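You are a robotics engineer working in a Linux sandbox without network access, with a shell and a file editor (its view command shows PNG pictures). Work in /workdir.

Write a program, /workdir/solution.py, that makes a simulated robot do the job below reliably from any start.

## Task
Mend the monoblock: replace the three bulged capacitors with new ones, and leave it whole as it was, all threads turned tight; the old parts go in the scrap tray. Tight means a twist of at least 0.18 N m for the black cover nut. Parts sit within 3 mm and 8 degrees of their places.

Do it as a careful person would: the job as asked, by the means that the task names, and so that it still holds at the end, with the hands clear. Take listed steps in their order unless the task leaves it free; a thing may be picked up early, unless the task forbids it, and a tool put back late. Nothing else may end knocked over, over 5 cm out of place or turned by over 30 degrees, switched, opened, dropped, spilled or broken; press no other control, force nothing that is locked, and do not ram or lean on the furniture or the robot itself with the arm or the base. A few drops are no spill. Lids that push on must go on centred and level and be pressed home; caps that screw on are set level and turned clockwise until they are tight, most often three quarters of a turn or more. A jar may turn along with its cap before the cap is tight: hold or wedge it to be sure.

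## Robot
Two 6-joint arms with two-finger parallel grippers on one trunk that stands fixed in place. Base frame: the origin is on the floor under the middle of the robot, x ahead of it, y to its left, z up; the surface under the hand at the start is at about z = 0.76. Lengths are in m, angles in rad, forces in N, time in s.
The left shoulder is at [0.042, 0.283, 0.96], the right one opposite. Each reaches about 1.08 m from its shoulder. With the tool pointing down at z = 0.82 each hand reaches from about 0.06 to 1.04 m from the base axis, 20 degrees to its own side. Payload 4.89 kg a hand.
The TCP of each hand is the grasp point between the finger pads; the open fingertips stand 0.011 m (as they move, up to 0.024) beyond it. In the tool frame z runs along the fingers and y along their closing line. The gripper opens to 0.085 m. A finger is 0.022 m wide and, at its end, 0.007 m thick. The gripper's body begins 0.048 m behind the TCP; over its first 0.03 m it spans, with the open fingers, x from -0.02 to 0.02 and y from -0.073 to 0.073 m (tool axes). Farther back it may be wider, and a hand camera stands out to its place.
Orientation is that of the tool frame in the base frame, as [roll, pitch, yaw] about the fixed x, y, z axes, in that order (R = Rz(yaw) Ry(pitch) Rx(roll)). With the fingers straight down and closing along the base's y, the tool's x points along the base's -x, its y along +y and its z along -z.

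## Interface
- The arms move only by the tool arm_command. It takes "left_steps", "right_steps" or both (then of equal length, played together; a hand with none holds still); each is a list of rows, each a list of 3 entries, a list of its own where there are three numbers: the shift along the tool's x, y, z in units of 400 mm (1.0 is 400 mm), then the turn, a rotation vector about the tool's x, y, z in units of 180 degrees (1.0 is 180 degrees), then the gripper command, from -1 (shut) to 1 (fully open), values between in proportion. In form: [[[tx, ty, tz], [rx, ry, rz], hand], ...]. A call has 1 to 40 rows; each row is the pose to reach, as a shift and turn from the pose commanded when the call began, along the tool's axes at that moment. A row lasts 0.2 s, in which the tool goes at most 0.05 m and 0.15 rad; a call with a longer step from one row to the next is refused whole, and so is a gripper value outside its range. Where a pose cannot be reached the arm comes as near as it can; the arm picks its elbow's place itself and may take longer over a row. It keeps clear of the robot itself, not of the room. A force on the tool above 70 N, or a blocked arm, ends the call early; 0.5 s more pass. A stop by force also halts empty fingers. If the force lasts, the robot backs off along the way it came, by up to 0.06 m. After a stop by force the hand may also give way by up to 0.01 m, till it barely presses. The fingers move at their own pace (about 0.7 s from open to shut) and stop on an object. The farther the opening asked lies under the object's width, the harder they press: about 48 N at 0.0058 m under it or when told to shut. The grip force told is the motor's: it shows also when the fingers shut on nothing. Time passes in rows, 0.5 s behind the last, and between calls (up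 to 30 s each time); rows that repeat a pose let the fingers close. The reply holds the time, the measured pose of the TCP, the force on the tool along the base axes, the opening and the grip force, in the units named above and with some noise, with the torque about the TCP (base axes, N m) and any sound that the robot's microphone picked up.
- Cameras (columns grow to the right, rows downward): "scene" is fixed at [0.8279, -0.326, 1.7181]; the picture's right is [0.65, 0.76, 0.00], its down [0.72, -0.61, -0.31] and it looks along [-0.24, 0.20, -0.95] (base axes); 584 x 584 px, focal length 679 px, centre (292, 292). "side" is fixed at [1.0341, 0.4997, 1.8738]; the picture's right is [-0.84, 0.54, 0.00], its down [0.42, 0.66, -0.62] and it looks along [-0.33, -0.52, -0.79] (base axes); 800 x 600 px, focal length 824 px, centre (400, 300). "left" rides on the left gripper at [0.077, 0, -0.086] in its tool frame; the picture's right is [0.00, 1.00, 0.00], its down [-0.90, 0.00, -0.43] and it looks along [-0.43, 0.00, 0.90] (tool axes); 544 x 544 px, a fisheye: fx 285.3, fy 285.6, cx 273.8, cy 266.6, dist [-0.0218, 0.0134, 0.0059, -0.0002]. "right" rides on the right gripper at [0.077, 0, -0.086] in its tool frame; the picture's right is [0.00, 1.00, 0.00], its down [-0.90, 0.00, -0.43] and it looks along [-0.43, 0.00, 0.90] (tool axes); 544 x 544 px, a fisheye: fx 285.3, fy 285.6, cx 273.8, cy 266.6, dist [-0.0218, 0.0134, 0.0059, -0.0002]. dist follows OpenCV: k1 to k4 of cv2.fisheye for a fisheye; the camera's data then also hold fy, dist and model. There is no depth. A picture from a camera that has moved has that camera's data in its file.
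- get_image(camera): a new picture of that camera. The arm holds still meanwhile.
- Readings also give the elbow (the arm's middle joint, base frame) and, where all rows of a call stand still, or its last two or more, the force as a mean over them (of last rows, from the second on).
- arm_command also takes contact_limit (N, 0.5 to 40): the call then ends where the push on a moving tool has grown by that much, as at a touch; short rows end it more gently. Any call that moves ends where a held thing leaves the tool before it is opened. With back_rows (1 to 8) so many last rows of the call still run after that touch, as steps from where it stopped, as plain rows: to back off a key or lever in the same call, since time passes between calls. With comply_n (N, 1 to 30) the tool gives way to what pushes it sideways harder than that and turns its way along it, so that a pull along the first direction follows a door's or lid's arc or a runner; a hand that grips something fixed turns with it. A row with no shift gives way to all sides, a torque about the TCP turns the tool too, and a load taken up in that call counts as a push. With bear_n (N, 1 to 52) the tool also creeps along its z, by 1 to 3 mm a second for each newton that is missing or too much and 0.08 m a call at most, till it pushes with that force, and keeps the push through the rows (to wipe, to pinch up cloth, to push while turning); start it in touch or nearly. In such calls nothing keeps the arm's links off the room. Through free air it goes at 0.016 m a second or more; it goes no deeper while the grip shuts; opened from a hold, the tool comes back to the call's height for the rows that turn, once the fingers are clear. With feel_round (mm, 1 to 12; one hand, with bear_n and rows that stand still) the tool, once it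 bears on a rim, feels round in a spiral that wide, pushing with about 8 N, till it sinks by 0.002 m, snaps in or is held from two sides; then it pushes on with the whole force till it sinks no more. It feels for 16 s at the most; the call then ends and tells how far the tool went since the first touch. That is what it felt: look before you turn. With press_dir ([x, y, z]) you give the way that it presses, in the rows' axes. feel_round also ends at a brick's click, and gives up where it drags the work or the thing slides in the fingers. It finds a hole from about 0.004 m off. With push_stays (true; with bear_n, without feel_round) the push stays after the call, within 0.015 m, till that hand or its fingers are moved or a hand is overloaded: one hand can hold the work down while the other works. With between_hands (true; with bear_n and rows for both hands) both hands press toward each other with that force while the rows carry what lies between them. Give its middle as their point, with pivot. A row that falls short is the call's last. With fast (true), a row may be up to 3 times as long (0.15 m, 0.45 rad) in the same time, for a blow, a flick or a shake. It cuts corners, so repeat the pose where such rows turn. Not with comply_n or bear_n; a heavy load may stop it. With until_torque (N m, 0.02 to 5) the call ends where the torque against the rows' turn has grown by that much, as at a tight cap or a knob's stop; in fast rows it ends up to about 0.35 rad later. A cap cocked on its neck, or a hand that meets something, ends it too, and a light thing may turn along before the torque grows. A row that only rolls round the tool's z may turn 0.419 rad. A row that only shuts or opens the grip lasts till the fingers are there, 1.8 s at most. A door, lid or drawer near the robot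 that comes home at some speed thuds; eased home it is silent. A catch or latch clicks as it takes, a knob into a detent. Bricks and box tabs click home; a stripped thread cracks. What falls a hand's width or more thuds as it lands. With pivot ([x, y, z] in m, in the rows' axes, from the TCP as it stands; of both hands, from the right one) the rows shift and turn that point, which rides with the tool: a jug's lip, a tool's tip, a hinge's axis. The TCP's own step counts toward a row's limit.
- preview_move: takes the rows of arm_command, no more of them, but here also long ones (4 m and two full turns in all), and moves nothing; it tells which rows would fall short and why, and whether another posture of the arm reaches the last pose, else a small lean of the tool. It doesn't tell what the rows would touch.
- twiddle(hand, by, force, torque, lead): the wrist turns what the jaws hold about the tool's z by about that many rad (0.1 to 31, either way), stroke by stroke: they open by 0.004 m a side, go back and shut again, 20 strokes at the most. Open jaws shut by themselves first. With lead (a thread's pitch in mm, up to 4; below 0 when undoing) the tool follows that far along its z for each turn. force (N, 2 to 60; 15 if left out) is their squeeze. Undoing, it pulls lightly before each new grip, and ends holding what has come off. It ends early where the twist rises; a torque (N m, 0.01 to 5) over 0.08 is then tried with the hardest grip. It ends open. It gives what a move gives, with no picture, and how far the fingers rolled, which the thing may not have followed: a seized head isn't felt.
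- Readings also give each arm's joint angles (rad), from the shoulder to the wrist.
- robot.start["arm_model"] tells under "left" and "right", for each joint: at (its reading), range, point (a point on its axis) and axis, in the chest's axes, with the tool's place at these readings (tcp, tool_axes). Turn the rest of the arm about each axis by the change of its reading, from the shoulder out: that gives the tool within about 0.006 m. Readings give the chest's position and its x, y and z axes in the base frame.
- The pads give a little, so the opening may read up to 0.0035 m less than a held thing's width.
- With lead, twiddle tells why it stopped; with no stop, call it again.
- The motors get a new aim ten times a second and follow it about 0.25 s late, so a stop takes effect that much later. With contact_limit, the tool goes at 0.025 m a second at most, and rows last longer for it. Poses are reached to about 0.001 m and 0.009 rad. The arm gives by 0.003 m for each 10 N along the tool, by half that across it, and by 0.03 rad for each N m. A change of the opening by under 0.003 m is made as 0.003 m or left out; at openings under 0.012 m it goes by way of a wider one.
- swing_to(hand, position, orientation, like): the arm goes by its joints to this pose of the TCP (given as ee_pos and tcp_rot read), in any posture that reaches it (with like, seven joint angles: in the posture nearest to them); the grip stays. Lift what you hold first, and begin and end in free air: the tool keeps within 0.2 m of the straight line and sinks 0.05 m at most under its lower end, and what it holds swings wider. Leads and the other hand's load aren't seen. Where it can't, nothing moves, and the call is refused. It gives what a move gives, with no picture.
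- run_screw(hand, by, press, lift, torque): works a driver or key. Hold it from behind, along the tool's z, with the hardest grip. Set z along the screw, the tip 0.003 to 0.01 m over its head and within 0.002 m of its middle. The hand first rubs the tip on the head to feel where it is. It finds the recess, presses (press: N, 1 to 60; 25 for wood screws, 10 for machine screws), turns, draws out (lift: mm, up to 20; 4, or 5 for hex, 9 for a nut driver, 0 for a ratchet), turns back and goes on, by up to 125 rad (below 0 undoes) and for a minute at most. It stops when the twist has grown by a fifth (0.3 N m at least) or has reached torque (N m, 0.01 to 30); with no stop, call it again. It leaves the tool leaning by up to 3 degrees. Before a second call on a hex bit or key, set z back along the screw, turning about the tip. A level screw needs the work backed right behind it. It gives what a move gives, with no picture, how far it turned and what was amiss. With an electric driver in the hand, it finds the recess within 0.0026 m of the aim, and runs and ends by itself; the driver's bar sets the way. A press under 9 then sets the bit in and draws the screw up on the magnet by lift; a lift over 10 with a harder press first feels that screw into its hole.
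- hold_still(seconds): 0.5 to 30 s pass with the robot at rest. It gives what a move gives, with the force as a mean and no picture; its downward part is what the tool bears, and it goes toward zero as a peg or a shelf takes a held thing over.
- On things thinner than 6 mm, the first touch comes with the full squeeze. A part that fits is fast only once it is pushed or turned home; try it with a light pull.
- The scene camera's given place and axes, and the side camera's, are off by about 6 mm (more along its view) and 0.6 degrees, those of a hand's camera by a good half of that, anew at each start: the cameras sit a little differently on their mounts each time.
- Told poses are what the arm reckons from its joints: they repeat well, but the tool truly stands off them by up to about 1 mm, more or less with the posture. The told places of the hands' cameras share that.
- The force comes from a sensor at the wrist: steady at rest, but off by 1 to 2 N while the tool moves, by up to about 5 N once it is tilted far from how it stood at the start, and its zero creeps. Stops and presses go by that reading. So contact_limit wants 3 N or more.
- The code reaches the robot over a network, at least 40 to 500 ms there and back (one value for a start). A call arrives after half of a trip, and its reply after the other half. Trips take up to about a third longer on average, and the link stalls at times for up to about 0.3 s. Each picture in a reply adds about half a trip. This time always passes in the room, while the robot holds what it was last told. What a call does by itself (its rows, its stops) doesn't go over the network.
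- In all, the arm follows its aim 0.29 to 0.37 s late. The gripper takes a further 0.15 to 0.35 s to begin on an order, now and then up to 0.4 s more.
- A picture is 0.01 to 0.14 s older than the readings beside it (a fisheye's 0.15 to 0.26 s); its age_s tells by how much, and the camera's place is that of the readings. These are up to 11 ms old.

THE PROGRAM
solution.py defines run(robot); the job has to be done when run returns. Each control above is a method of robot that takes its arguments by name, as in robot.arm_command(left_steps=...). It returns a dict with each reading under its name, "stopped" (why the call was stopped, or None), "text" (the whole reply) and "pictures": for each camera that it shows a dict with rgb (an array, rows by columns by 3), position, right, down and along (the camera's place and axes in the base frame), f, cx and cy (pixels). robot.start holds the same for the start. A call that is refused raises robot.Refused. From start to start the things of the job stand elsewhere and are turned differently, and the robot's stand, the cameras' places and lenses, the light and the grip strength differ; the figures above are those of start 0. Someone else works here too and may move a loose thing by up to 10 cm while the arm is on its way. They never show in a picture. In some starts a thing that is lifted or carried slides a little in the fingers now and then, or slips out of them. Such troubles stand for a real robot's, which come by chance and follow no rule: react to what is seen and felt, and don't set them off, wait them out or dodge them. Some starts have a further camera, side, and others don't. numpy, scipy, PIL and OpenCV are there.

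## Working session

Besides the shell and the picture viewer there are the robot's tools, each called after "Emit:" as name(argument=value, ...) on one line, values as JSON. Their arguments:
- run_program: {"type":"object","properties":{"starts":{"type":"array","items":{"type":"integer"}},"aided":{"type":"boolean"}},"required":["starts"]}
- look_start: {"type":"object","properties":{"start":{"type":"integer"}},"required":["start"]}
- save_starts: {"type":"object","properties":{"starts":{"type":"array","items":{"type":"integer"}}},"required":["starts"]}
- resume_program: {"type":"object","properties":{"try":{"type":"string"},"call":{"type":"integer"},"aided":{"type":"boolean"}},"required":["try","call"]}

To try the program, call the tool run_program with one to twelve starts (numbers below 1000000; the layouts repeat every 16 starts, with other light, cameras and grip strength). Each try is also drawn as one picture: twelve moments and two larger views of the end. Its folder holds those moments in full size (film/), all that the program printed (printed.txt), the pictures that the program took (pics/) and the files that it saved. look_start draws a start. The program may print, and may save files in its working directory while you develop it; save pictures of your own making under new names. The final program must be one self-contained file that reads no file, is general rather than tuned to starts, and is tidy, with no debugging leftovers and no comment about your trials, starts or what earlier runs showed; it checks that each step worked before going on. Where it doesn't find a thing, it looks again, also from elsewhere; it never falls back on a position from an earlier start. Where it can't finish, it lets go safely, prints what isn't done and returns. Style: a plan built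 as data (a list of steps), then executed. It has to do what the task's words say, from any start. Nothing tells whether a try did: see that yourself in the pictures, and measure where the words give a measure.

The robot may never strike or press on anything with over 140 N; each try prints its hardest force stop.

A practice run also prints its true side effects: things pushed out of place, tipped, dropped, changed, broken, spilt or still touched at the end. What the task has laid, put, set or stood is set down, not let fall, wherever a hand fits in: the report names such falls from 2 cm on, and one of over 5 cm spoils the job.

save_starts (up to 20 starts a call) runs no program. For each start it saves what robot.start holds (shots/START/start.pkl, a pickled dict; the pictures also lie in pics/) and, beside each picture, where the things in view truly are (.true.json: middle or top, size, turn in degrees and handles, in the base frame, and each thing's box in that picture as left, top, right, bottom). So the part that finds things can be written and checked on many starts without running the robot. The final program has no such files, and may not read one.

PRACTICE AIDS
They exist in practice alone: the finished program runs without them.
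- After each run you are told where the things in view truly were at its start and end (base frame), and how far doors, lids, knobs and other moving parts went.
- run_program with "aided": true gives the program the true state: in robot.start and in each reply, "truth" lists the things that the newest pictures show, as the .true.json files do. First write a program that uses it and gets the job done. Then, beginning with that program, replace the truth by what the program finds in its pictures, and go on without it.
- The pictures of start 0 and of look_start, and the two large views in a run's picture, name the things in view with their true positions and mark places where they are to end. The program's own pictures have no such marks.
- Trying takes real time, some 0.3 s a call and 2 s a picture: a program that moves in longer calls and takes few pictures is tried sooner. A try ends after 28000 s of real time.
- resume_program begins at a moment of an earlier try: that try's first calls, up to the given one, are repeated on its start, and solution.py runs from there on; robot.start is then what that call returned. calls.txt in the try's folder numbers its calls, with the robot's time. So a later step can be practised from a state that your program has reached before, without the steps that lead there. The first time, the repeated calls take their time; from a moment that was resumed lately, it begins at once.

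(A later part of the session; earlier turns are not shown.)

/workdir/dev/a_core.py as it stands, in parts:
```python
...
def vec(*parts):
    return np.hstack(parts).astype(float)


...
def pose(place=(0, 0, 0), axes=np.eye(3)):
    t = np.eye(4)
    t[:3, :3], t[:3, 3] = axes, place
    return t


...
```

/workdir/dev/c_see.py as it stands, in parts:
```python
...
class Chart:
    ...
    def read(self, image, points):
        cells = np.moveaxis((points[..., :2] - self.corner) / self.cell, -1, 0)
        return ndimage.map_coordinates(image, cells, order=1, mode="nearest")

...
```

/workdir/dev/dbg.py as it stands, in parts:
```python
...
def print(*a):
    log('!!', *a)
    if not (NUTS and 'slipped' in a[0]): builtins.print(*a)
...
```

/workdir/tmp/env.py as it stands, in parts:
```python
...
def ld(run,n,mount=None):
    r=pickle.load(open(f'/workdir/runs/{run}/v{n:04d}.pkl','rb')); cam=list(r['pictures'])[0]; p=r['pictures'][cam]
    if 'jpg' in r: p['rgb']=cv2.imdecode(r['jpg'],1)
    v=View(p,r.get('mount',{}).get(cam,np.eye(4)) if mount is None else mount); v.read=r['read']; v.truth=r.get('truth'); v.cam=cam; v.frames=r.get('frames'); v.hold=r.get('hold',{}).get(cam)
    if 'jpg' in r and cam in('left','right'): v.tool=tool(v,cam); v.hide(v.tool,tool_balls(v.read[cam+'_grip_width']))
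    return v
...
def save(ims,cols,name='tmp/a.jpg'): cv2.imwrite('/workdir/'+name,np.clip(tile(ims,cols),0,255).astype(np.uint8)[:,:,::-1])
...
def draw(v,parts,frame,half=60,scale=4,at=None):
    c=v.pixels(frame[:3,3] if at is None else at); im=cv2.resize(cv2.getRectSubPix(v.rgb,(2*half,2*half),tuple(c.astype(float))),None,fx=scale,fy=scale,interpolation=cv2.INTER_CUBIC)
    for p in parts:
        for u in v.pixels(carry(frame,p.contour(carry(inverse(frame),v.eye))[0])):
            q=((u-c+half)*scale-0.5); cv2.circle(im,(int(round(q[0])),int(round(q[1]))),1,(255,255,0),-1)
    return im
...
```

```bash
cd /workdir; cat tmp/env.py | head -60; cat dev/d_space.py
```

```text
import pickle,glob,sys,time,json,os
for f in os.environ.get('PARTS','a_core b_hand c_see d_space e_things f_skills g_job h_run').split():
    if os.path.exists(f'/workdir/dev/{f}.py'): exec(compile(open(f'/workdir/dev/{f}.py').read(),f'dev/{f}.py','exec'))
np.set_printoptions(precision=4,suppress=True,linewidth=170)
def ld(run,n,mount=None):
    r=pickle.load(open(f'/workdir/runs/{run}/v{n:04d}.pkl','rb')); cam=list(r['pictures'])[0]; p=r['pictures'][cam]
    if 'jpg' in r: p['rgb']=cv2.imdecode(r['jpg'],1)
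    v=View(p,r.get('mount',{}).get(cam,np.eye(4)) if mount is None else mount); v.read=r['read']; v.truth=r.get('truth'); v.cam=cam; v.frames=r.get('frames'); v.hold=r.get('hold',{}).get(cam)
    if 'jpg' in r and cam in('left','right'): v.tool=tool(v,cam); v.hide(v.tool,tool_balls(v.read[cam+'_grip_width']))
    return v
def nums(run): return [int(f[-8:-4]) for f in sorted(glob.glob(f'/workdir/runs/{run}/v*.pkl'))]
def tool(v,s): return pose(v.read[s+'_ee_pos'],Rotation.from_euler('xyz',v.read[s+'_tcp_rot']).as_matrix())
def tile(ims,cols):
    h=max(i.shape[0] for i in ims); w=max(i.shape[1] for i in ims)
    ims=[cv2.copyMakeBorder(i,0,h-i.shape[0],0,w-i.shape[1],0) for i in ims]
    while len(ims)%cols: ims.append(np.zeros_like(ims[0]))
    return np.vstack([np.hstack(ims[i:i+cols]) for i in range(0,len(ims),cols)])
def save(ims,cols,name='tmp/a.jpg'): cv2.imwrite('/workdir/'+name,np.clip(tile(ims,cols),0,255).astype(np.uint8)[:,:,::-1])
def survey(s):
    M=pickle.load(open('/workdir/tmp/mounts.pkl','rb')); run=f'013_start{s}'
    vs=[ld(run,n) for n in nums(run)]
    for v in vs: v.frame=v.told@M[s,v.cam]; v.hide(tool(v,v.cam),tool_balls(0.085))
    T={}
    for v in vs:
        for t in v.truth: T[t['name'],tuple(t.get('centre',t.get('top')))]=t
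    return vs,list(T.values())
ALL=(1,2,4,7,8,9,10,11,12,13,14,15)
def draw(v,parts,frame,half=60,scale=4,at=None):
    c=v.pixels(frame[:3,3] if at is None else at); im=cv2.resize(cv2.getRectSubPix(v.rgb,(2*half,2*half),tuple(c.astype(float))),None,fx=scale,fy=scale,interpolation=cv2.INTER_CUBIC)
    for p in parts:
        for u in v.pixels(carry(frame,p.contour(carry(inverse(frame),v.eye))[0])):
            q=((u-c+half)*scale-0.5); cv2.circle(im,(int(round(q[0])),int(round(q[1]))),1,(255,255,0),-1)
    return im
def state(run,k):
    import io
    class U(pickle.Unpickler):
        def persistent_load(self,i): return LINK if i=='link' else globals()[i]
    n,job=U(open(f'/workdir/runs/{run}/state{k:02d}.pkl','rb')).load()
    for v in job.views: v.rgb=cv2.imdecode(v.rgb,1).astype(np.float32)
    return job
class LINK: last={}
def mapim(room,views):
    ch=room.chart; pl=ch.plane(room.bench)
    st=np.array([np.where(v.sample(v.usable,pl)[...,None]>0,v.sample(v.rgb,pl),np.nan) for v in views]); im=np.nan_to_num(np.nanmedian(st,0)).astype(np.uint8)
    im=cv2.resize(im,None,fx=2.5,fy=2.5)
    for (z,d),c in zip([(z,d) for z,_,d in room.bare]+room.clutter,[(0,255,255),(0,255,0),(255,255,255),(255,0,0),(255,0,255),(0,0,255)]):
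        cs=cv2.findContours((cv2.resize(d,None,fx=2.5,fy=2.5)>0).astype(np.uint8),cv2.RETR_LIST,cv2.CHAIN_APPROX_NONE)[0]; cv2.drawContours(im,cs,-1,c,1)
    return im[::-1,::-1]


# ---------------------------------------------------------------- room to move

def block(frame, half_x, half_y, top, x=0.0, y=0.0, rounding=0.0):
    """An upright solid on the bench, given in a frame: place, heading, half sizes, corner radius, top."""
    place = carry(frame, (x, y, top))
    return vec(place[:2], yaw_of(frame), half_x, half_y, rounding, place[2])


def outline_distance(solid, points):
    x, y, yaw, half_x, half_y, rounding, _ = solid
    dx, dy = points[..., 0] - x, points[..., 1] - y
    u = np.abs(dx * np.cos(yaw) + dy * np.sin(yaw)) - half_x + rounding
    v = np.abs(dy * np.cos(yaw) - dx * np.sin(yaw)) - half_y + rounding
    return corner_distance(u, v) - rounding


def corner_distance(u, v):
    return np.hypot(np.maximum(u, 0), np.maximum(v, 0)) + np.minimum(np.maximum(u, v), 0)


class Room:
    """What stands on the bench: the known things, and outlines of the clutter behind them at a few heights."""

    FAR = 0.03

    def __init__(self, bench, things):
        self.bench, self.things = bench, things
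        self.chart, self.open_part, self.clutter, self.bare = None, None, [], []

    def solids(self, skip=()):
        return [solid for thing in self.things if thing.frame is not None and thing not in skip for solid in thing.solids()]

    def parking(self, side):
        """Where the idle hand of that side waits."""
        return vec(0.5, np.sign(side) * 0.45, self.bench + 0.34)

    def holds(self, point):
        """Whether a point is over the open part of the bench, the only place where things are sought."""
        return self.open_part is None or outline_distance(self.open_part, point) < 0

    def floor(self, point, skip=()):
        """The height of the highest broad surface under a point."""
        return max([self.bench] + [s[6] for s in self.solids(skip) if min(s[3:5]) > 0.014 and outline_distance(s, point) < 0])

    def in_sight(self, view, point, skip=()):
        line = np.linspace(point + UP * 0.008, view.eye, 30)[1:]
        hidden = any(((outline_distance(s, line) < 0) & (line[:, 2] < s[6])).any() for s in self.solids(skip) if min(s[3:5]) > 0.03)
        return bool(view.sample(view.usable, point[None])[0]) and not hidden

    def map(self, views, board, caps):
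        """Whatever is neither wood nor board is clutter, up to where some view sees past it."""
        self.chart = chart = Chart(board.frame[:3, 3] + [0.06, 0, 0], (0.28, 0.62), 0.002)
        cells = chart.plane(0)
        off_board = outline_distance(board.solids()[0], cells)
        behind = (off_board > 0.002) & (cells[..., 0] > board.frame[0, 3] - 0.1)
        off_caps = np.min([outline_distance(cap.solids()[0], cells) for cap in caps] + [np.ones(chart.shape)], 0)

        def distance(mask):
            return (ndimage.distance_transform_edt(~mask) - ndimage.distance_transform_edt(mask) - 0.5 + mask) * chart.cell

        def covered(colours, height):
            shown, seen = chart.votes(views, colours, self.bench + height)
            return shown < np.minimum(1.2, 0.45 * seen + 0.01)

        def without_specks(mask):
            patches = ndimage.label(ndimage.binary_opening(mask, np.ones((2, 2))))[0]
            return (patches > 0) & (np.bincount(patches.ravel())[patches] > 60)

        self.clutter = [(self.bench + top, distance(without_specks(covered(["wood", "teal"], section) & behind & (off_caps > spare))))
                        for section, top, spare in ((0.009, 0.018, 0.002), (0.027, 0.033, 0.014), (0.045, 0.05, 0.02))]
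        beside = (off_board > 0) & (np.abs(cells[..., 0] - board.frame[0, 3]) < 0.115)
        grounds = ((["teal", "white"], BOARD_HEIGHT, off_board < 0), (["teal"], BOARD_HEIGHT, off_board < 0), (["wood"], 0, beside))
        self.bare = [(self.bench + height, colours, distance(ndimage.binary_opening(covered(colours, height) | ~area, np.ones((3, 3)))))
                     for colours, height, area in grounds]

    def gaps(self, points, radii, skip=()):
        """How far each ball is from the nearest thing, up to FAR."""
        flat, radii = points.reshape(-1, 3), np.broadcast_to(radii, points.shape[:-1]).reshape(-1)
        low = flat[:, 2] - radii
        gap = np.minimum(low - self.bench, self.FAR)
        for solid in self.solids(skip):
            k = np.flatnonzero(low < solid[6] + self.FAR)
            k = k[np.abs(flat[k, :2] - solid[:2]).max(1) < np.hypot(*solid[3:5]) + radii[k] + self.FAR]
            gap[k] = np.minimum(gap[k], corner_distance(outline_distance(solid, flat[k]), flat[k, 2] - solid[6]) - radii[k])
        for top, distance in self.clutter:
            k = np.flatnonzero(low < top + self.FAR)
            gap[k] = np.minimum(gap[k], corner_distance(self.chart.read(distance, flat[k]), flat[k, 2] - top) - radii[k])
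        return gap.reshape(points.shape[:-1])

    def clearance(self, tools, balls, skip=()):
        """The least gap of a set of balls at each tool pose."""
        return self.gaps(carry(np.asarray(tools), balls[:, :3]), balls[:, 3], skip).min(-1)

    def arm_clearance(self, chain, tools):
        joints = chain.links(chain.joints(tools)[0])[1]
        return self.gaps(joints, 0.07).min(-1)

    def leeway(self, hand, tools, opening, skip=(), lift=0.03):
        """The least gap of the gripper at each pose and on the way in; -1 where the arm cannot work there."""
        tools = np.asarray(tools).reshape(-1, 4, 4)
        way = np.stack([backed(tools, by) for by in (0, 0.012, 0.026, HOVER)] + [pose(UP * lift) @ tools])
        good = hand.chain.joints(way)[1].min(0) > 0.002
        good &= np.linalg.norm(backed(way, 0.16)[..., :3, 3] - self.parking(-hand.chain.base[1]), axis=-1).min(0) > 0.2
        good[good] = self.arm_clearance(hand.chain, way[::3, good]).min(0) > 0.004
        balls = np.vstack([finger_balls(opening), body_balls(opening) + [0, 0, 0, 0.003]])
        gap = np.full(len(tools), -1.0)
        gap[good] = self.clearance(way[:3, good], balls, skip).min(0)
        return gap

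    def free_spots(self, rim, colour, turns, margin):
        """Frames on bare ground at which a thing with that rim and colour shows, and has a margin to everything else."""
        outline = np.unique(np.vstack([rim * [share, share, 0] for share in (1, 0.66, 0.33, 0)]).round(4), axis=0)
        spots = []
        for level, bare in ((level, bare) for level, colours, bare in self.bare if colour not in colours):
            places = self.chart.place(np.argwhere(bare[::5, ::5] > np.abs(outline).max(0)[:2].min() + 0.006) * 5, level)
            frames = spread([flat_pose(0, 0, 0, turn) for turn in turns], places)
            frames = frames[self.chart.read(bare, carry(frames, outline)).min(1, initial=1) > 0.006]
            for solid in self.solids():
                if solid[6] > level + 0.003:
                    frames = frames[outline_distance(solid, carry(frames, outline)).min(1, initial=1) > margin]
            spots.append(frames)
        return np.unique(np.concatenate(spots), axis=0)


def tip_depth(opening):
    """How far the fingertips stand beyond the TCP."""
    return np.sqrt(0.0575 ** 2 - (opening / 2 - 0.0057) ** 2) - 0.0335


def finger_balls(opening):
    half, tip = opening / 2, tip_depth(opening)
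    one = np.vstack([grid(np.linspace(-0.01, 0.01, 5), [half + 0.001, half + 0.006], [tip - 0.001], [0.001]),
                     grid([-0.0075, 0, 0.0075], [half + 0.0035], tip - np.arange(0.006, 0.037, 0.0075), [0.0035]),
                     grid([-0.0025, 0.0025], [half + 0.009], tip - vec(0.013, 0.02, 0.027, 0.034), [0.0048])])
    return np.vstack([one, one * [1, -1, 1, 1]])


def body_balls(opening):
    half, tip = opening / 2, tip_depth(opening)
    knuckle, heel = vec(half + 0.005, tip - 0.043), vec(half + 0.022, tip - 0.05)
    outer = vec(min(0.056 + 0.33 * half, 0.062), -0.064 - 0.58 * half)
    links = [(0.007, (knuckle + heel) / 2)] + [(0.007, p) for p in np.linspace(heel, outer, 5)]
    links += [(0.012, p) for p in np.linspace(knuckle, (0.0127, -0.083), 4)]
    one = np.array([(side * x, y, z, 0.0075) for x, (y, z) in links for side in (-1, 1)])
    rim = heading(np.arange(12) * np.pi / 6) * 0.03 - UP * 0.113
    camera = carry(pose((0.0825, 0, -0.101), spin([0, -0.445, 0])), grid(*[[-0.007, 0.007]] * 3))
    return np.vstack([one, one * [1, -1, 1, 1],
                      grid([0], [-0.022, 0, 0.022], [-0.07, -0.09], [0.02]),
                      np.c_[rim, np.full(12, 0.009)], grid([0], [0], [-0.14, -0.17, -0.2], [0.041]),
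                      grid([-0.049, -0.035], [-0.011, 0.011], [-0.092, -0.104, -0.116], [0.0075]),
                      np.c_[camera, np.full(8, 0.008)], [(0.048, 0, -0.12, 0.008), (0.063, 0, -0.113, 0.008)]])


def tool_balls(opening):
    return np.vstack([finger_balls(opening), body_balls(opening)])


def arm_balls(hand, tool, opening):
    """Balls in the base frame around a gripper and its wrist."""
    balls = tool_balls(opening)[::2] + [0, 0, 0, 0.003]
    joints = hand.chain.links(hand.chain.joints(tool)[0])[1]
    return np.vstack([np.c_[carry(tool, balls[:, :3]), balls[:, 3]], np.c_[joints, np.full(4, 0.06)]])


def ball_gap(a, b):
    return (cdist(a[:, :3], b[:, :3]) - a[:, 3:] - b[:, 3]).min()


def route(room, hand, goal, other_arm, margin=0.014):
    """The lowest clear way to a pose: up, across, down. Near its ends it may be as tight as they are."""
    chain, start, balls = hand.chain, hand.aim, hand.sweep()
    ends = np.array([start[:3, 3], goal[:3, 3]])
    tight = np.minimum(room.clearance([start, goal], balls) - 0.001, margin)
    arm_tight = min(room.arm_clearance(chain, start) - 0.002, 0)
    arms_apart = min(ball_gap(arm_balls(hand, start, hand.opening), other_arm) - 0.001, 0.004)
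    for level in ends[:, 2].min() + np.arange(0, 0.24, 0.012):
        a, b = (shifted(t, UP * max(0, level - t[2, 3])) for t in (start, goal))
        path, legs = [start], []
        for leg, poses in enumerate((straight(start, a, 0.03), chain.swing(a, b), straight(b, goal, 0.03))):
            for t in poses:
                t = goal if np.allclose(t, goal) else chain.within_reach(t, 0.003)
                path += straight(path[-1], t, 0.048, 0.147) if not np.allclose(t, path[-1], atol=1e-5) else []
            path += path[-1:] if len(path) > len(legs) + 1 else []
            legs += [leg] * (len(path) - len(legs) - 1)
        if not legs:
            return [goal]
        tools, legs = map(np.array, zip(*[(t, leg) for a, b, leg in zip(path, path[1:], legs) for t in straight(a, b, 0.008, 0.05)]))
        across = (np.maximum(tight, 0) + 0.005 + 0.3 * cdist(tools[:, :2, 3], ends[:, :2])).min(1).clip(None, margin)
        if ((chain.joints(tools)[1] > 0).all() and (room.arm_clearance(chain, tools) > arm_tight * (legs == 0)).all()
                and (room.clearance(tools, balls) >= np.choose(legs, [tight[0], across, tight[1]])).all()
                and all(ball_gap(arm_balls(hand, t, hand.opening), other_arm) > arms_apart for t in path[1:])):
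            return path[1:]
    raise Trouble("there is no clear way for the arm")
```

```bash
cd /workdir; sed -n 1,260p dev/e_things.py; cat dev/h_run.py
```

```text
# ---------------------------------------------------------------- things

def post(radius, top, x=0.0, y=0.0):
    return radius, radius, top, x, y, radius


def walls(half_x, half_y, top, thick):
    return ([(thick / 2, half_y, top, side * (half_x - thick / 2)) for side in (-1, 1)]
            + [(half_x, thick / 2, top, 0.0, side * (half_y - thick / 2)) for side in (-1, 1)])


def axial_frame(place, axis, across=-UP):
    """The frame of a round thing: z along its axis, x as near as can be to across."""
    y = np.cross(axis, across)
    y = unit(y if np.linalg.norm(y) > 0.1 else np.cross(axis, [1, 0, 0]))
    return pose(place, np.stack([np.cross(y, axis), y, axis], 1))


def on_its_side(radius, yaw, hold):
    """The frame of a round thing that lies on the origin, with the hand that holds it above."""
    return axial_frame(UP * radius, heading(yaw)) @ flat_pose(0, 0, 0, -bearing(hold[2, :3]))


STUDS, PEGS, SOCKETS, ROW = (-0.083, 0.083), (-0.068, 0.068), (0.042, 0.0, -0.042), 0.022
CIRCUIT, LID, STUD_TOP, FOAM_TOP = 0.022, 0.076, 0.083, 0.013


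class Thing:
    """A thing that stands flat; its frame is at its foot. The first of its looks is what it is sought by."""

    name, looks, shape = "", [], []
    width = grip_height = clear_height = 0.0
    least_match, play = GOOD_MATCH, 0.003

    def __init__(self, seat=None):
        self.frame, self.seat, self.mounted = None, seat, seat is not None
        self.fallen, self.misses = False, 0

    def solids(self):
        return [block(self.frame, *solid) for solid in self.shape]

    def balls(self):
        half_x, half_y, top = self.shape[0][:3]
        size = half_x - 0.002 if self.looks[0].radius else (half_x - 0.002, half_y - 0.002)
        rim = Prism("", size, 0, count=max(12, int((half_x + half_y) / 0.003))).points
        return np.vstack([np.c_[rim + UP * z, np.full(len(rim), 0.002)] for z in np.linspace(0.002, top, int(top / 0.02) + 2)])

    def middle(self):
        return carry(self.frame, UP * self.looks[0].high)

    def held_looks(self):
        return self.looks

    def drop(self, frame):
        self.frame, self.mounted, self.fallen = flat_pose(*frame[:3, 3], yaw_of(frame)), False, True

    def refit(self, views, frame, width=0.006, askew=False):
        return fit(views, self.looks, frame, (0.01, 0.01, 0.012, 0.3, 0.3, 0.1) if askew else (0.01, 0.01, 0.001, 0, 0, 0.1), width)

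    def search(self, views, room, centre, reach, count=4):
        """Where the pictures show such a thing: frames and matches. What has fallen may lie askew on anything."""
        board = room.bench + BOARD_HEIGHT
        levels = set() if self.mounted else {room.bench, board, room.floor(centre, [self])}
        levels |= set() if self.seat is None else {board + self.seat[2, 3]}
        found = [self.refit(views, seed, 0.01) for level in levels
                 for seed in candidates(views, self.looks[0], level, centre, reach, count)]
        for level in board + np.arange(0, 0.09, 0.015) if self.fallen else ():
            for seed in candidates(views, self.looks[0], level, centre, reach, count):
                frame, match = self.refit(views, self.refit(views, seed, 0.012, True)[0], 0.005, True)
                if frame[2, 2] > 0.998:
                    frame, match = self.refit(views, flat_pose(*frame[:3, 3], yaw_of(frame)), 0.003)
                found.append((frame, 0.85 * match * (room.bench - 0.002 < frame[2, 3] < board + 0.1 and frame[2, 2] > 0.8)))
        return found

    def find(self, views, room, centre=None, reach=0.13, outside=()):
        """Updates its frame from the pictures; tells whether they show it, outside the solids given."""
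        known = self.frame
        found = self.search(views, room, known[:3, 3] if centre is None else centre, reach)
        if known is not None:
            frame, match = self.refit(views, known)
            found.append((frame, 1.15 * match))
        rivals = [*outside, *(other.solids()[0] for other in room.things if other is not self and other.frame is not None
                              and other.looks[0].colour == self.looks[0].colour)]
        found = [(frame, match) for frame, match in found if match > self.least_match and room.holds(frame[:3, 3])
                 and all(outline_distance(rival, frame[:3, 3]) > 0.002 for rival in rivals)]
        if found:
            self.frame = self.steadied(max(found, key=lambda one: one[1])[0], views, room)
        return bool(found)

    def steadied(self, frame, views, room):
        """The frame turned by halves to the way the thing was known to face."""
        facing = 0.0 if self.frame is None else yaw_of(self.frame)
        return frame @ flat_pose(0, 0, 0, np.pi * (abs(wrap(yaw_of(frame) - facing)) > QUARTER))

    def span(self, grasp):
        return self.width

    def resting(self, yaw, hold):
        """Its frame when a hand that holds it so has set it down on the origin."""
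        return flat_pose(0, 0, 0, yaw)

    def grasp(self, yaw, tilt):
        """A tool pose in its frame that takes it from above."""
        return backed(pose(UP * (self.grip_height + 0.006 * abs(tilt)), fingers_down(yaw, tilt)), tip_depth(self.width))

    def grasps(self):
        """The ways to take it, and what each costs."""
        ways = grid((QUARTER, -QUARTER), (0, 0.1, -0.1, 0.2, -0.2))
        return np.array([self.grasp(yaw, tilt) for yaw, tilt in ways]), 3 * np.abs(ways[:, 1])


class Board(Thing):
    """Its shape takes in the floor space before the bench, past either end, where furniture stands."""

    name = "job board"
    looks = [Prism("teal", (0.115, 0.37), 0, BOARD_HEIGHT, count=160)]
    shape = [(0.115, 0.37, BOARD_HEIGHT)] + [(0.5, 0.4, 0.28, -0.75, y) for y in (-0.97, 0.97)]


class Foam(Thing):
    name = "foam strip"

    def __init__(self, half_length):
        super().__init__()
        self.looks = [Prism("pink", (0.015, half_length), 0, FOAM_TOP), Prism("pink", (0.0015, half_length), FOAM_TOP, hole=True)]
        self.shape = [(0.015, half_length, FOAM_TOP)]
        self.slots = grid([0], np.linspace(0.018 - half_length, half_length - 0.018, int(half_length / 0.01)), [FOAM_TOP])

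    def berths(self):
        """Frames of a capacitor that stands with its pins in the slot."""
        return self.frame @ spread([Cap.upright(QUARTER), Cap.upright(-QUARTER)], self.slots)


class Tray(Thing):
    name = "scrap tray"
    looks = [Prism("yellow", (0.0745, 0.0475), 0, 0.025, count=80)]
    shape = [(0.075, 0.0475, 0.004)] + walls(0.075, 0.0475, 0.025, 0.004)
    floor = grid(np.arange(-0.066, 0.067, 0.002), np.arange(-0.038, 0.039, 0.002), [0.004])
    filled = 0

    def contents(self, views):
        """The points of its floor, 2 mm apart, that something lies on."""
        points = carry(self.frame, self.floor + UP * Cap.RADIUS)
        seen = np.array([view.sample(view.usable, points) for view in views]) > 0
        yellow = np.array([view.sample(shade(view, "yellow"), points) for view in views]) * seen
        return self.floor[seen.any(0) & (yellow.max(0) < 0.55 * np.percentile(yellow.max(0), 60))]


class Chassis(Thing):
    name = "chassis"
    looks = ([Prism("green", (0.06, 0.095), 0.03, count=80, sides=(0, 2)), Prism("black", (0.06, 0.1), 0.03, count=100, sides=(1, 3))]
             + [Prism("green", 0.017, CIRCUIT + 0.0006, x=ROW, y=y, hole=True, count=14) for y in SOCKETS])
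    shape = ([(0.065, 0.1, CIRCUIT), (0.065, 0.108, 0.018), (0.0135, 0.046, 0.038, -0.038, -0.042), (0.0135, 0.026, 0.026, -0.039, 0.045)]
             + walls(0.065, 0.1, 0.03, 0.004) + [post(0.0045, STUD_TOP, y=y) for y in STUDS] + [post(0.004, 0.062, ROW, y) for y in PEGS])

    def socket(self, views, y):
        """A capacitor's seat in an empty socket, with x toward the socket's white half."""
        ways = heading(np.arange(36) * np.pi / 18)
        points = carry(self.frame, np.vstack([ways * r for r in (0.009, 0.012, 0.015)]) + (ROW, y, CIRCUIT))
        green = np.max([view.sample(shade(view, "green"), points) * view.sample(view.usable, points) for view in views], 0)
        mark = -np.clip(green, 0, 0.6).reshape(3, -1).mean(0) @ ways / len(ways)
        if np.linalg.norm(mark) < 0.06:
            raise Trouble("the white mark of a socket is not to be seen")
        return axial_frame((ROW, y, CIRCUIT + Cap.HALF), -UP, heading(bearing(mark) - wrap(bearing(mark), QUARTER)))

    def rests(self, y):
        """Tool poses in which shut fingers bear on the bare strip beside a socket, and the lever that each gives."""
        ways = grid((-0.002, -0.012, -0.017, -0.022), np.arange(-0.048, 0.09, 0.012), np.arange(12) * np.pi / 6,
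                    (-0.35, -0.5, -0.65, -0.8, 0.45, 0.65))
        edges = grid((-1, 1), (-1, 1)) * (0.065, 0.1)
        levers = ((0.4 * np.abs(edges) + np.abs(ways[:, None, :2] - edges)) / np.abs(edges - (ROW, y))).min((1, 2))
        tools = [pose((x, y, CIRCUIT), fingers_down(yaw, tilt)) @ pose((0.011 * np.sign(tilt), 0, -tip_depth(0))) for x, y, yaw, tilt in ways]
        return self.frame @ np.array(tools)[levers > 0.72], levers[levers > 0.72]


class Cover(Thing):
    name = "cover"
    looks = [Prism("red", (0.065, 0.1), 0, 0.046, count=80)]
    shape = [(0.065, 0.1, 0.046), (0.006, 0.04, 0.066)] + [(0.013, 0.095, 0.051, x) for x in (-0.051, 0.051)]
    width, grip_height, clear_height = 0.012, 0.051, 0.053


class Bar(Thing):
    name = "hold-down bar"
    looks = [Prism("white", (0.009, 0.076), 0, 0.005, count=80)] + [Prism("white", 0.003, 0.005, y=y, hole=True, count=20) for y in PEGS]
    shape = [(0.009, 0.076, 0.005), (0.004, 0.035, 0.017)]
    width, grip_height, clear_height = 0.008, 0.0072, 0.008

    def refit(self, views, frame, width=0.006, askew=False):
        """The note and the chassis's sides are as white as the bar, but lack its plain ends with a hole in each."""
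        frame, match = super().refit(views, frame, width, askew)
        rings = heading(np.arange(12) * np.pi / 6) * vec(0.0012, 0.0025, 0.0047, 0.006)[:, None, None]
        end = np.vstack([*rings + (0, PEGS[1], 0), grid(np.linspace(-0.006, 0.006, 5), np.linspace(0.043, 0.061, 10), [0])])
        points, shown = carry(frame, end * [[[1, 1, 0]], [[1, -1, 0]]] + UP * 0.005), np.zeros(2)
        for view in views:
            inner, outer, plain = np.split(view.sample(shade(view, "white"), points), [24, 48], 1)
            hole = np.percentile(outer, 12, axis=1) - np.percentile(inner, 12, axis=1)
            shown = np.maximum(shown, hole * (plain.std(1) < 0.13 * plain.mean(1)) * view.sample(view.usable, points).all(1))
        return frame, match * (1.0 if self.mounted else np.clip(shown / 0.2, 0, 1).mean())

    def search(self, views, room, centre, reach, count=4):
        """It is also sought by its two holes."""
        found, level = super().search(views, room, centre, reach, count), room.bench + BOARD_HEIGHT
        chart, ring = Chart(centre, reach + PEGS[1], 0.001), np.abs(np.hypot(*np.indices((13, 13)) - 6) - 5.3) < 1
        plane = chart.plane(level + 0.005)
        flats = [view.sample(shade(view, "white"), plane) * view.sample(view.usable, plane) for view in views]
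        score = np.max([cv2.erode(flat, ring.astype(np.uint8)) - cv2.blur(flat, (4, 4)) for flat in flats], 0)
        holes = chart.place(np.argwhere((score == ndimage.maximum_filter(score, 7)) & (score > 0.3)), level)
        return found + [self.refit(views, flat_pose(*(a + b) / 2, bearing(a - b) + QUARTER), 0.002) for a, b in combinations(holes, 2)
                        if not self.mounted and abs(np.linalg.norm(a - b) - np.ptp(PEGS)) < 0.003]

    def grasps(self):
        ways = grid((QUARTER, -QUARTER), np.arange(-4, 5) / 10, (0, 0.02, -0.02))
        return np.array([shifted(self.grasp(yaw, tilt), (0, y, 0)) for yaw, tilt, y in ways]), np.abs(ways) @ (0, 3, 30)


class Nut(Thing):
    """A knurled head on a narrow collar. One that has fallen over is turned back a quarter at a time."""

    RADIUS, COLLAR, HEAD = 0.012, 0.0048, 0.0094
    FLIP = pose(UP * 2 * HEAD, spin([np.pi, 0, 0]))
    name = "cover nut"
    looks = [Prism("black", RADIUS, COLLAR, 0.014, glossy=True)]
    shape = [post(RADIUS, 0.014)]
    width, grip_height, clear_height = 2 * RADIUS, 0.004, 0.007

    @property
    def least_match(self):
        """Shadows mimic a nut that lies askew better than one that lies flat."""
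        return 0.55 if self.fallen else 0.42

    def search(self, views, room, centre, reach, count=4):
        """A fallen one is also sought on its head, and on its edge, where the collar hides some of its outline."""
        found = super().search(views, room, centre, reach, count)
        for level in {room.bench + BOARD_HEIGHT, room.floor(centre, [self])} if self.fallen else ():
            for seed in candidates(views, self.looks[0], level, centre, reach, count):
                for way in [-UP, *heading(np.arange(4) * np.pi / 4)]:
                    frame = axial_frame(seed[:3, 3] + UP * self.HEAD, way) @ pose(-UP * self.HEAD)
                    frame, match = self.refit(views, self.refit(views, frame, 0.012, True)[0], 0.004, True)
                    found.append((frame, match * (1.2 if abs(frame[2, 2]) < 0.2 else 0.85)))
        return found

    def steadied(self, frame, views, room):
        """The collar's side shows in the head's height where it lies, and in its outline where it stands on edge."""
        def collar_shows(frame):
            rim = carry(frame, heading(np.arange(12) * np.pi / 6) * 0.006 + UP * 0.0015)
            return sum((np.clip(view.sample(shade(view, "black"), rim), 0.3, 0.9) - 0.9) @ view.sample(view.usable, rim) for view in views)

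        if not self.fallen:
            return frame
        if abs(frame[2, 2]) < 0.8:
            return max((frame, frame @ self.FLIP), key=collar_shows)
        head = carry(frame, UP * self.HEAD)
        upright = not 0 < head[2] - room.floor(head, [self]) < self.HEAD - self.COLLAR / 2
        return frame if upright == (frame[2, 2] > 0) else frame @ self.FLIP

    def resting(self, yaw, hold):
        if hold[2, 2] < 0:


def plan(job):
    """The job as a list of steps: what each does, and the call that does it."""
    return [
        ("find the monoblock", job.glance),
        ("look the bench over", job.survey),
        *[("unscrew a cover nut", job.unscrew, nut) for nut in job.nuts],
        ("lift off the cover", job.take_off, job.cover),
        ("lift off the hold-down bar", job.take_off, job.bar),
        *[("pull a bulged capacitor and scrap it", job.scrap, cap) for cap in job.bulged],
        *[("fit a new capacitor", job.fit_new, y) for y in SOCKETS],
        ("put the hold-down bar back", job.put_back, job.bar),
        ("put the cover back", job.put_back, job.cover),
        *[("screw a cover nut tight", job.screw_on, nut) for nut in job.nuts[::-1]],
        ("take the hands clear", job.withdraw),
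    ]


def attempt(name, action, *things):
    """Tells whether the action worked, and prints why if it did not."""
    try:
        action(*things)
        return True
    except Trouble as trouble:
        print(f"{name}: {trouble}")
        return False


def carry_out(job, name, action, *things):
    """Tries a step a few times, letting go in between. Tells whether it worked."""
    for _ in range(6):
        if attempt(name, action, *things):
            return True
        if not any(attempt("let go", job.let_go) for _ in range(3)):
            attempt("let go", job.set_down_anywhere)
    return False


def run(robot):
    job = Job(robot)
    steps = plan(job)
    while steps and carry_out(job, *steps[0]):
        steps.pop(0)
    if steps:
        attempt("take the hands clear", job.withdraw)
        print("Not done:", "; ".join(name for name, *_ in steps))
    else:
        print("The monoblock is mended.")
```

```bash
cd /workdir; sed -n 205,260p runs/033_start81/log.txt | cut -c1-170; cat > tmp/t41.py <<'E'
exec(open('/workdir/tmp/env.py').read())
ims=[ld('033_start89',n).rgb for n in (572,623)]
save(ims,2)
E
python3 tmp/t41.py
```

```text
   [171] pic left
   sight cover nut<0.7288 0.1398 0.7713 y-0.0 z[-0.  0.  1.]> -> <0.7294 0.1402 0.7713 y0.0 z[-0.  0.  1.]> m0.92
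   [172] 330.3 L n2 0.7287 0.1395 0.8204 y-0.002 F 0.0 0.0 0.1 Tz 0.03 w 0.0372 0.1 {'contact_limit': 5} 
   [173] 331.4 L n2 0.7286 0.1395 0.8205 y-0.002 F 0.2 0.1 0.0 Tz 0.02 w 0.0372 0.0  
   [174] 333.6 L n8 0.7286 0.1394 0.7986 y-0.002 F -0.2 0.0 0.1 Tz 0.02 w 0.0372 0.1 {'contact_limit': 4.0} 
   [175] 335.1 L n1 0.7286 0.1394 0.7986 y-0.002 F -0.4 -0.3 0.2 Tz 0.02 w 0.0239 27.5  
   [176] 336.8 L n5 0.7289 0.1395 0.8179 y-0.002 F 0.3 -0.1 -0.5 Tz 0.0 w 0.0239 27.6 {'contact_limit': 15} 
   [177] 341.4 L n18 0.7377 0.0294 0.9040 y2.144 F 0.1 0.4 0.1 Tz 0.01 w 0.0359 0.1  
   [178] 342.9 L n1 0.7375 0.0291 0.9039 y2.142 F 0.1 0.3 0.1 Tz 0.02 w 0.0 28.2  
!! DROPPED cover nut <0.7375 0.0294 0.8766 y122.7 z[-0. -0.  1.]>
!! on L: the cover nut slipped out of the fingers
   [179] 344.1 L n1 0.7375 0.0291 0.9039 y2.142 F 0.1 0.1 0.1 Tz 0.02 w 0.0167 0.1  
   [180] 345.4 L n1 0.7375 0.0291 0.9039 y2.142 F 0.2 0.2 0.1 Tz 0.02 w 0.0249 0.0  
   [181] 347.3 L n6 0.7376 0.0295 0.9334 y2.142 F 0.4 0.3 -0.3 Tz 0.01 w 0.0249 0.0 {'contact_limit': 15} 
   [182] 349.2 L n6 0.7372 0.0300 0.9505 y1.474 F 0.0 0.1 -0.2 Tz 0.01 w 0.0851 0.0  
   [183] pic left
   [184] 351.2 L n6 0.7375 0.0300 0.9508 y-0.527 F -0.1 -0.1 0.1 Tz 0.02 w 0.0851 0.1  
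   [185] pic left
   [186] 353.2 L n6 0.7375 0.0298 0.9508 y-2.528 F 0.0 -0.1 0.0 Tz 0.01 w 0.0851 0.1  
   [187] pic left
   [188] 363.2 L n3 0.7374 0.0297 1.0207 y-2.526 F 0.3 0.0 -0.5 Tz 0.01 w 0.0851 0.1  
   [189] pic left
   [190] 365.4 L n6 0.7374 0.0297 1.0206 y-0.522 F 0.0 -0.2 0.2 Tz 0.01 w 0.0851 0.2  
   [191] pic left
   [192] 367.4 L n6 0.7374 0.0296 1.0204 y1.479 F 0.4 0.2 -0.3 Tz 0.02 w 0.0851 0.0  
   [193] pic left
   [194] 376.9 L n7 0.9096 0.0879 0.8323 y1.625 F 0.3 -0.2 0.0 Tz 0.03 w 0.0851 0.1  
   [195] pic left
   [196] 378.9 L n6 0.9097 0.0873 0.8329 y-0.372 F 0.0 -0.1 0.0 Tz 0.02 w 0.0851 0.1  
   [197] pic left
   [198] 380.9 L n6 0.9093 0.0876 0.8325 y-2.377 F 0.1 -0.1 0.0 Tz 0.01 w 0.0851 0.0  
   [199] pic left
   [200] 391.7 L n7 0.7871 0.1805 0.9187 y-2.322 F 0.3 0.0 -0.1 Tz 0.01 w 0.0851 0.1  
   [201] pic left
   [202] 393.7 L n6 0.7870 0.1804 0.9189 y-0.320 F 0.1 0.0 -0.2 Tz 0.01 w 0.0851 0.0  
   [203] pic left
   [204] 395.7 L n6 0.7872 0.1804 0.9187 y1.678 F 0.0 0.1 -0.3 Tz 0.02 w 0.0851 0.0  
   [205] pic left
   [206] 405.1 L n7 0.7375 0.0296 1.0907 y1.479 F 0.2 -0.3 0.0 Tz 0.01 w 0.0851 0.0  
   [207] pic left
   [208] 407.1 L n6 0.7376 0.0307 1.0904 y-0.522 F 0.2 0.5 0.1 Tz 0.02 w 0.0851 0.1  
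   [209] pic left
   [210] 409.2 L n6 0.7376 0.0305 1.0903 y-2.528 F 0.1 0.2 -0.3 Tz 0.01 w 0.0851 0.0  
   [211] pic left
   [212] 418.9 L n9 0.9093 0.0888 0.8304 y-2.378 F 0.4 0.1 -0.1 Tz 0.03 w 0.0851 0.0  
   [213] pic left
   [214] 420.9 L n6 0.9100 0.0885 0.8313 y-0.370 F 0.2 -0.1 -0.4 Tz 0.01 w 0.0851 0.1  
   [215] pic left
   [216] 422.9 L n6 0.9094 0.0885 0.8305 y1.625 F 0.4 0.1 -0.1 Tz 0.01 w 0.0851 0.0  
   [217] pic left
   [218] 433.6 L n5 0.7924 0.1828 0.9195 y1.681 F 0.5 -0.1 0.0 Tz 0.02 w 0.0851 0.0  
   [219] pic left
   [220] 435.6 L n6 0.7925 0.1825 0.9192 y-0.318 F 0.5 0.1 -0.3 Tz 0.02 w 0.0851 0.1  
   [221] pic left
   [222] 437.6 L n6 0.7925 0.1823 0.9190 y-2.316 F 0.5 0.0 -0.2 Tz 0.01 w 0.0851 0.1  
   [223] pic left
```

View /workdir/tmp/a.jpg

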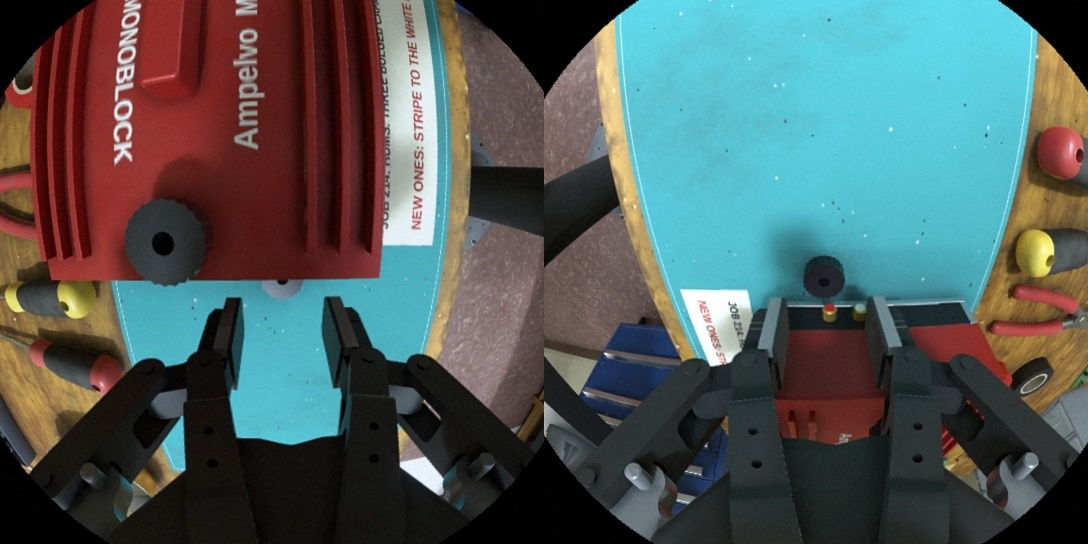

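```bash
cd /workdir; cat > tmp/t41.py <<'E'
exec(open('/workdir/tmp/env.py').read())
vs=[ld('033_start81',n) for n in (183,185,187,189,191,193,207,209,211)]
for t in vs[0].truth:
    if 'nut' in t['name']: print(t)
p=vec(0.738,0.054,0.778)
ims=[draw(v,[],pose(p),half=45,scale=4) for v in vs]
save(ims,3)
E
python3 tmp/t41.py; sed -n 260,300p dev/e_things.py
```

```text
{'name': 'black cover nut', 'centre': [0.738, 0.054, 0.779], 'size': [0.024, 0.024, 0.014], 'yaw': -58.0, 'tilt': 180, 'foot_top_z': [0.772, 0.786]}
{'name': 'black cover nut', 'centre': [0.758, 0.101, 0.779], 'size': [0.024, 0.024, 0.014], 'yaw': -75.0, 'tilt': 0, 'foot_top_z': [0.772, 0.786]}
        if hold[2, 2] < 0:
            return super().resting(yaw, hold)
        return on_its_side(self.RADIUS, yaw, hold) @ pose(-UP * self.HEAD)

    def top_grasps(self, tilts):
        ways = grid(np.arange(24) * np.pi / 12, tilts)
        return np.array([self.grasp(yaw, tilt) for yaw, tilt in ways]), np.abs(ways[:, 1])

    def grasps(self):
        grasps, costs = self.top_grasps(np.arange(-4, 5) * 0.15)
        from_below = [self.FLIP @ pose(UP * 0.011, fingers_down(yaw, side * np.pi / 4)) @ pose((0.004 * side, 0, -tip_depth(self.width)))
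                      for yaw, side in grid(np.arange(24) * np.pi / 12, (1, -1))]
        return np.concatenate([grasps, from_below]), vec(costs, np.full(len(from_below), 3))


def cap_grasp(azimuth, lean, side, along, depth):
    """A tool pose in a capacitor's frame that closes across it; at lean 0 the fingers point the way of the pins."""
    out = heading(azimuth)
    z, x = UP * np.cos(lean) + out * np.sin(lean), side * (out * np.cos(lean) - UP * np.sin(lean))
    return pose(UP * along + z * (depth - tip_depth(Cap.width)), np.stack([x, np.cross(z, x), z], 1))


class Cap(Thing):
    """A capacitor. Its frame is in the middle of its can, with z along the pins and x toward the stripe."""

    RADIUS, HALF, PINS = 0.0125, 0.015, 0.007
    width, clear_height = 2 * RADIUS, PINS
    play = 0.006

    def __init__(self, colour, seat=None):
        super().__init__(seat)
        self.name, self.least_match = ("new capacitor", GOOD_MATCH) if colour == "blue" else ("bulged capacitor", 0.38)
        self.looks = [Prism(colour, self.RADIUS, -self.HALF, self.HALF, count=32)]
        self.face = Prism(colour, 0.0085, -self.HALF, hole=True, count=24)
        self.tries = 0

    @classmethod
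    def upright(cls, yaw):
        """Its frame where the can stands on the origin."""
        return axial_frame(UP * cls.HALF, -UP, heading(yaw))
```

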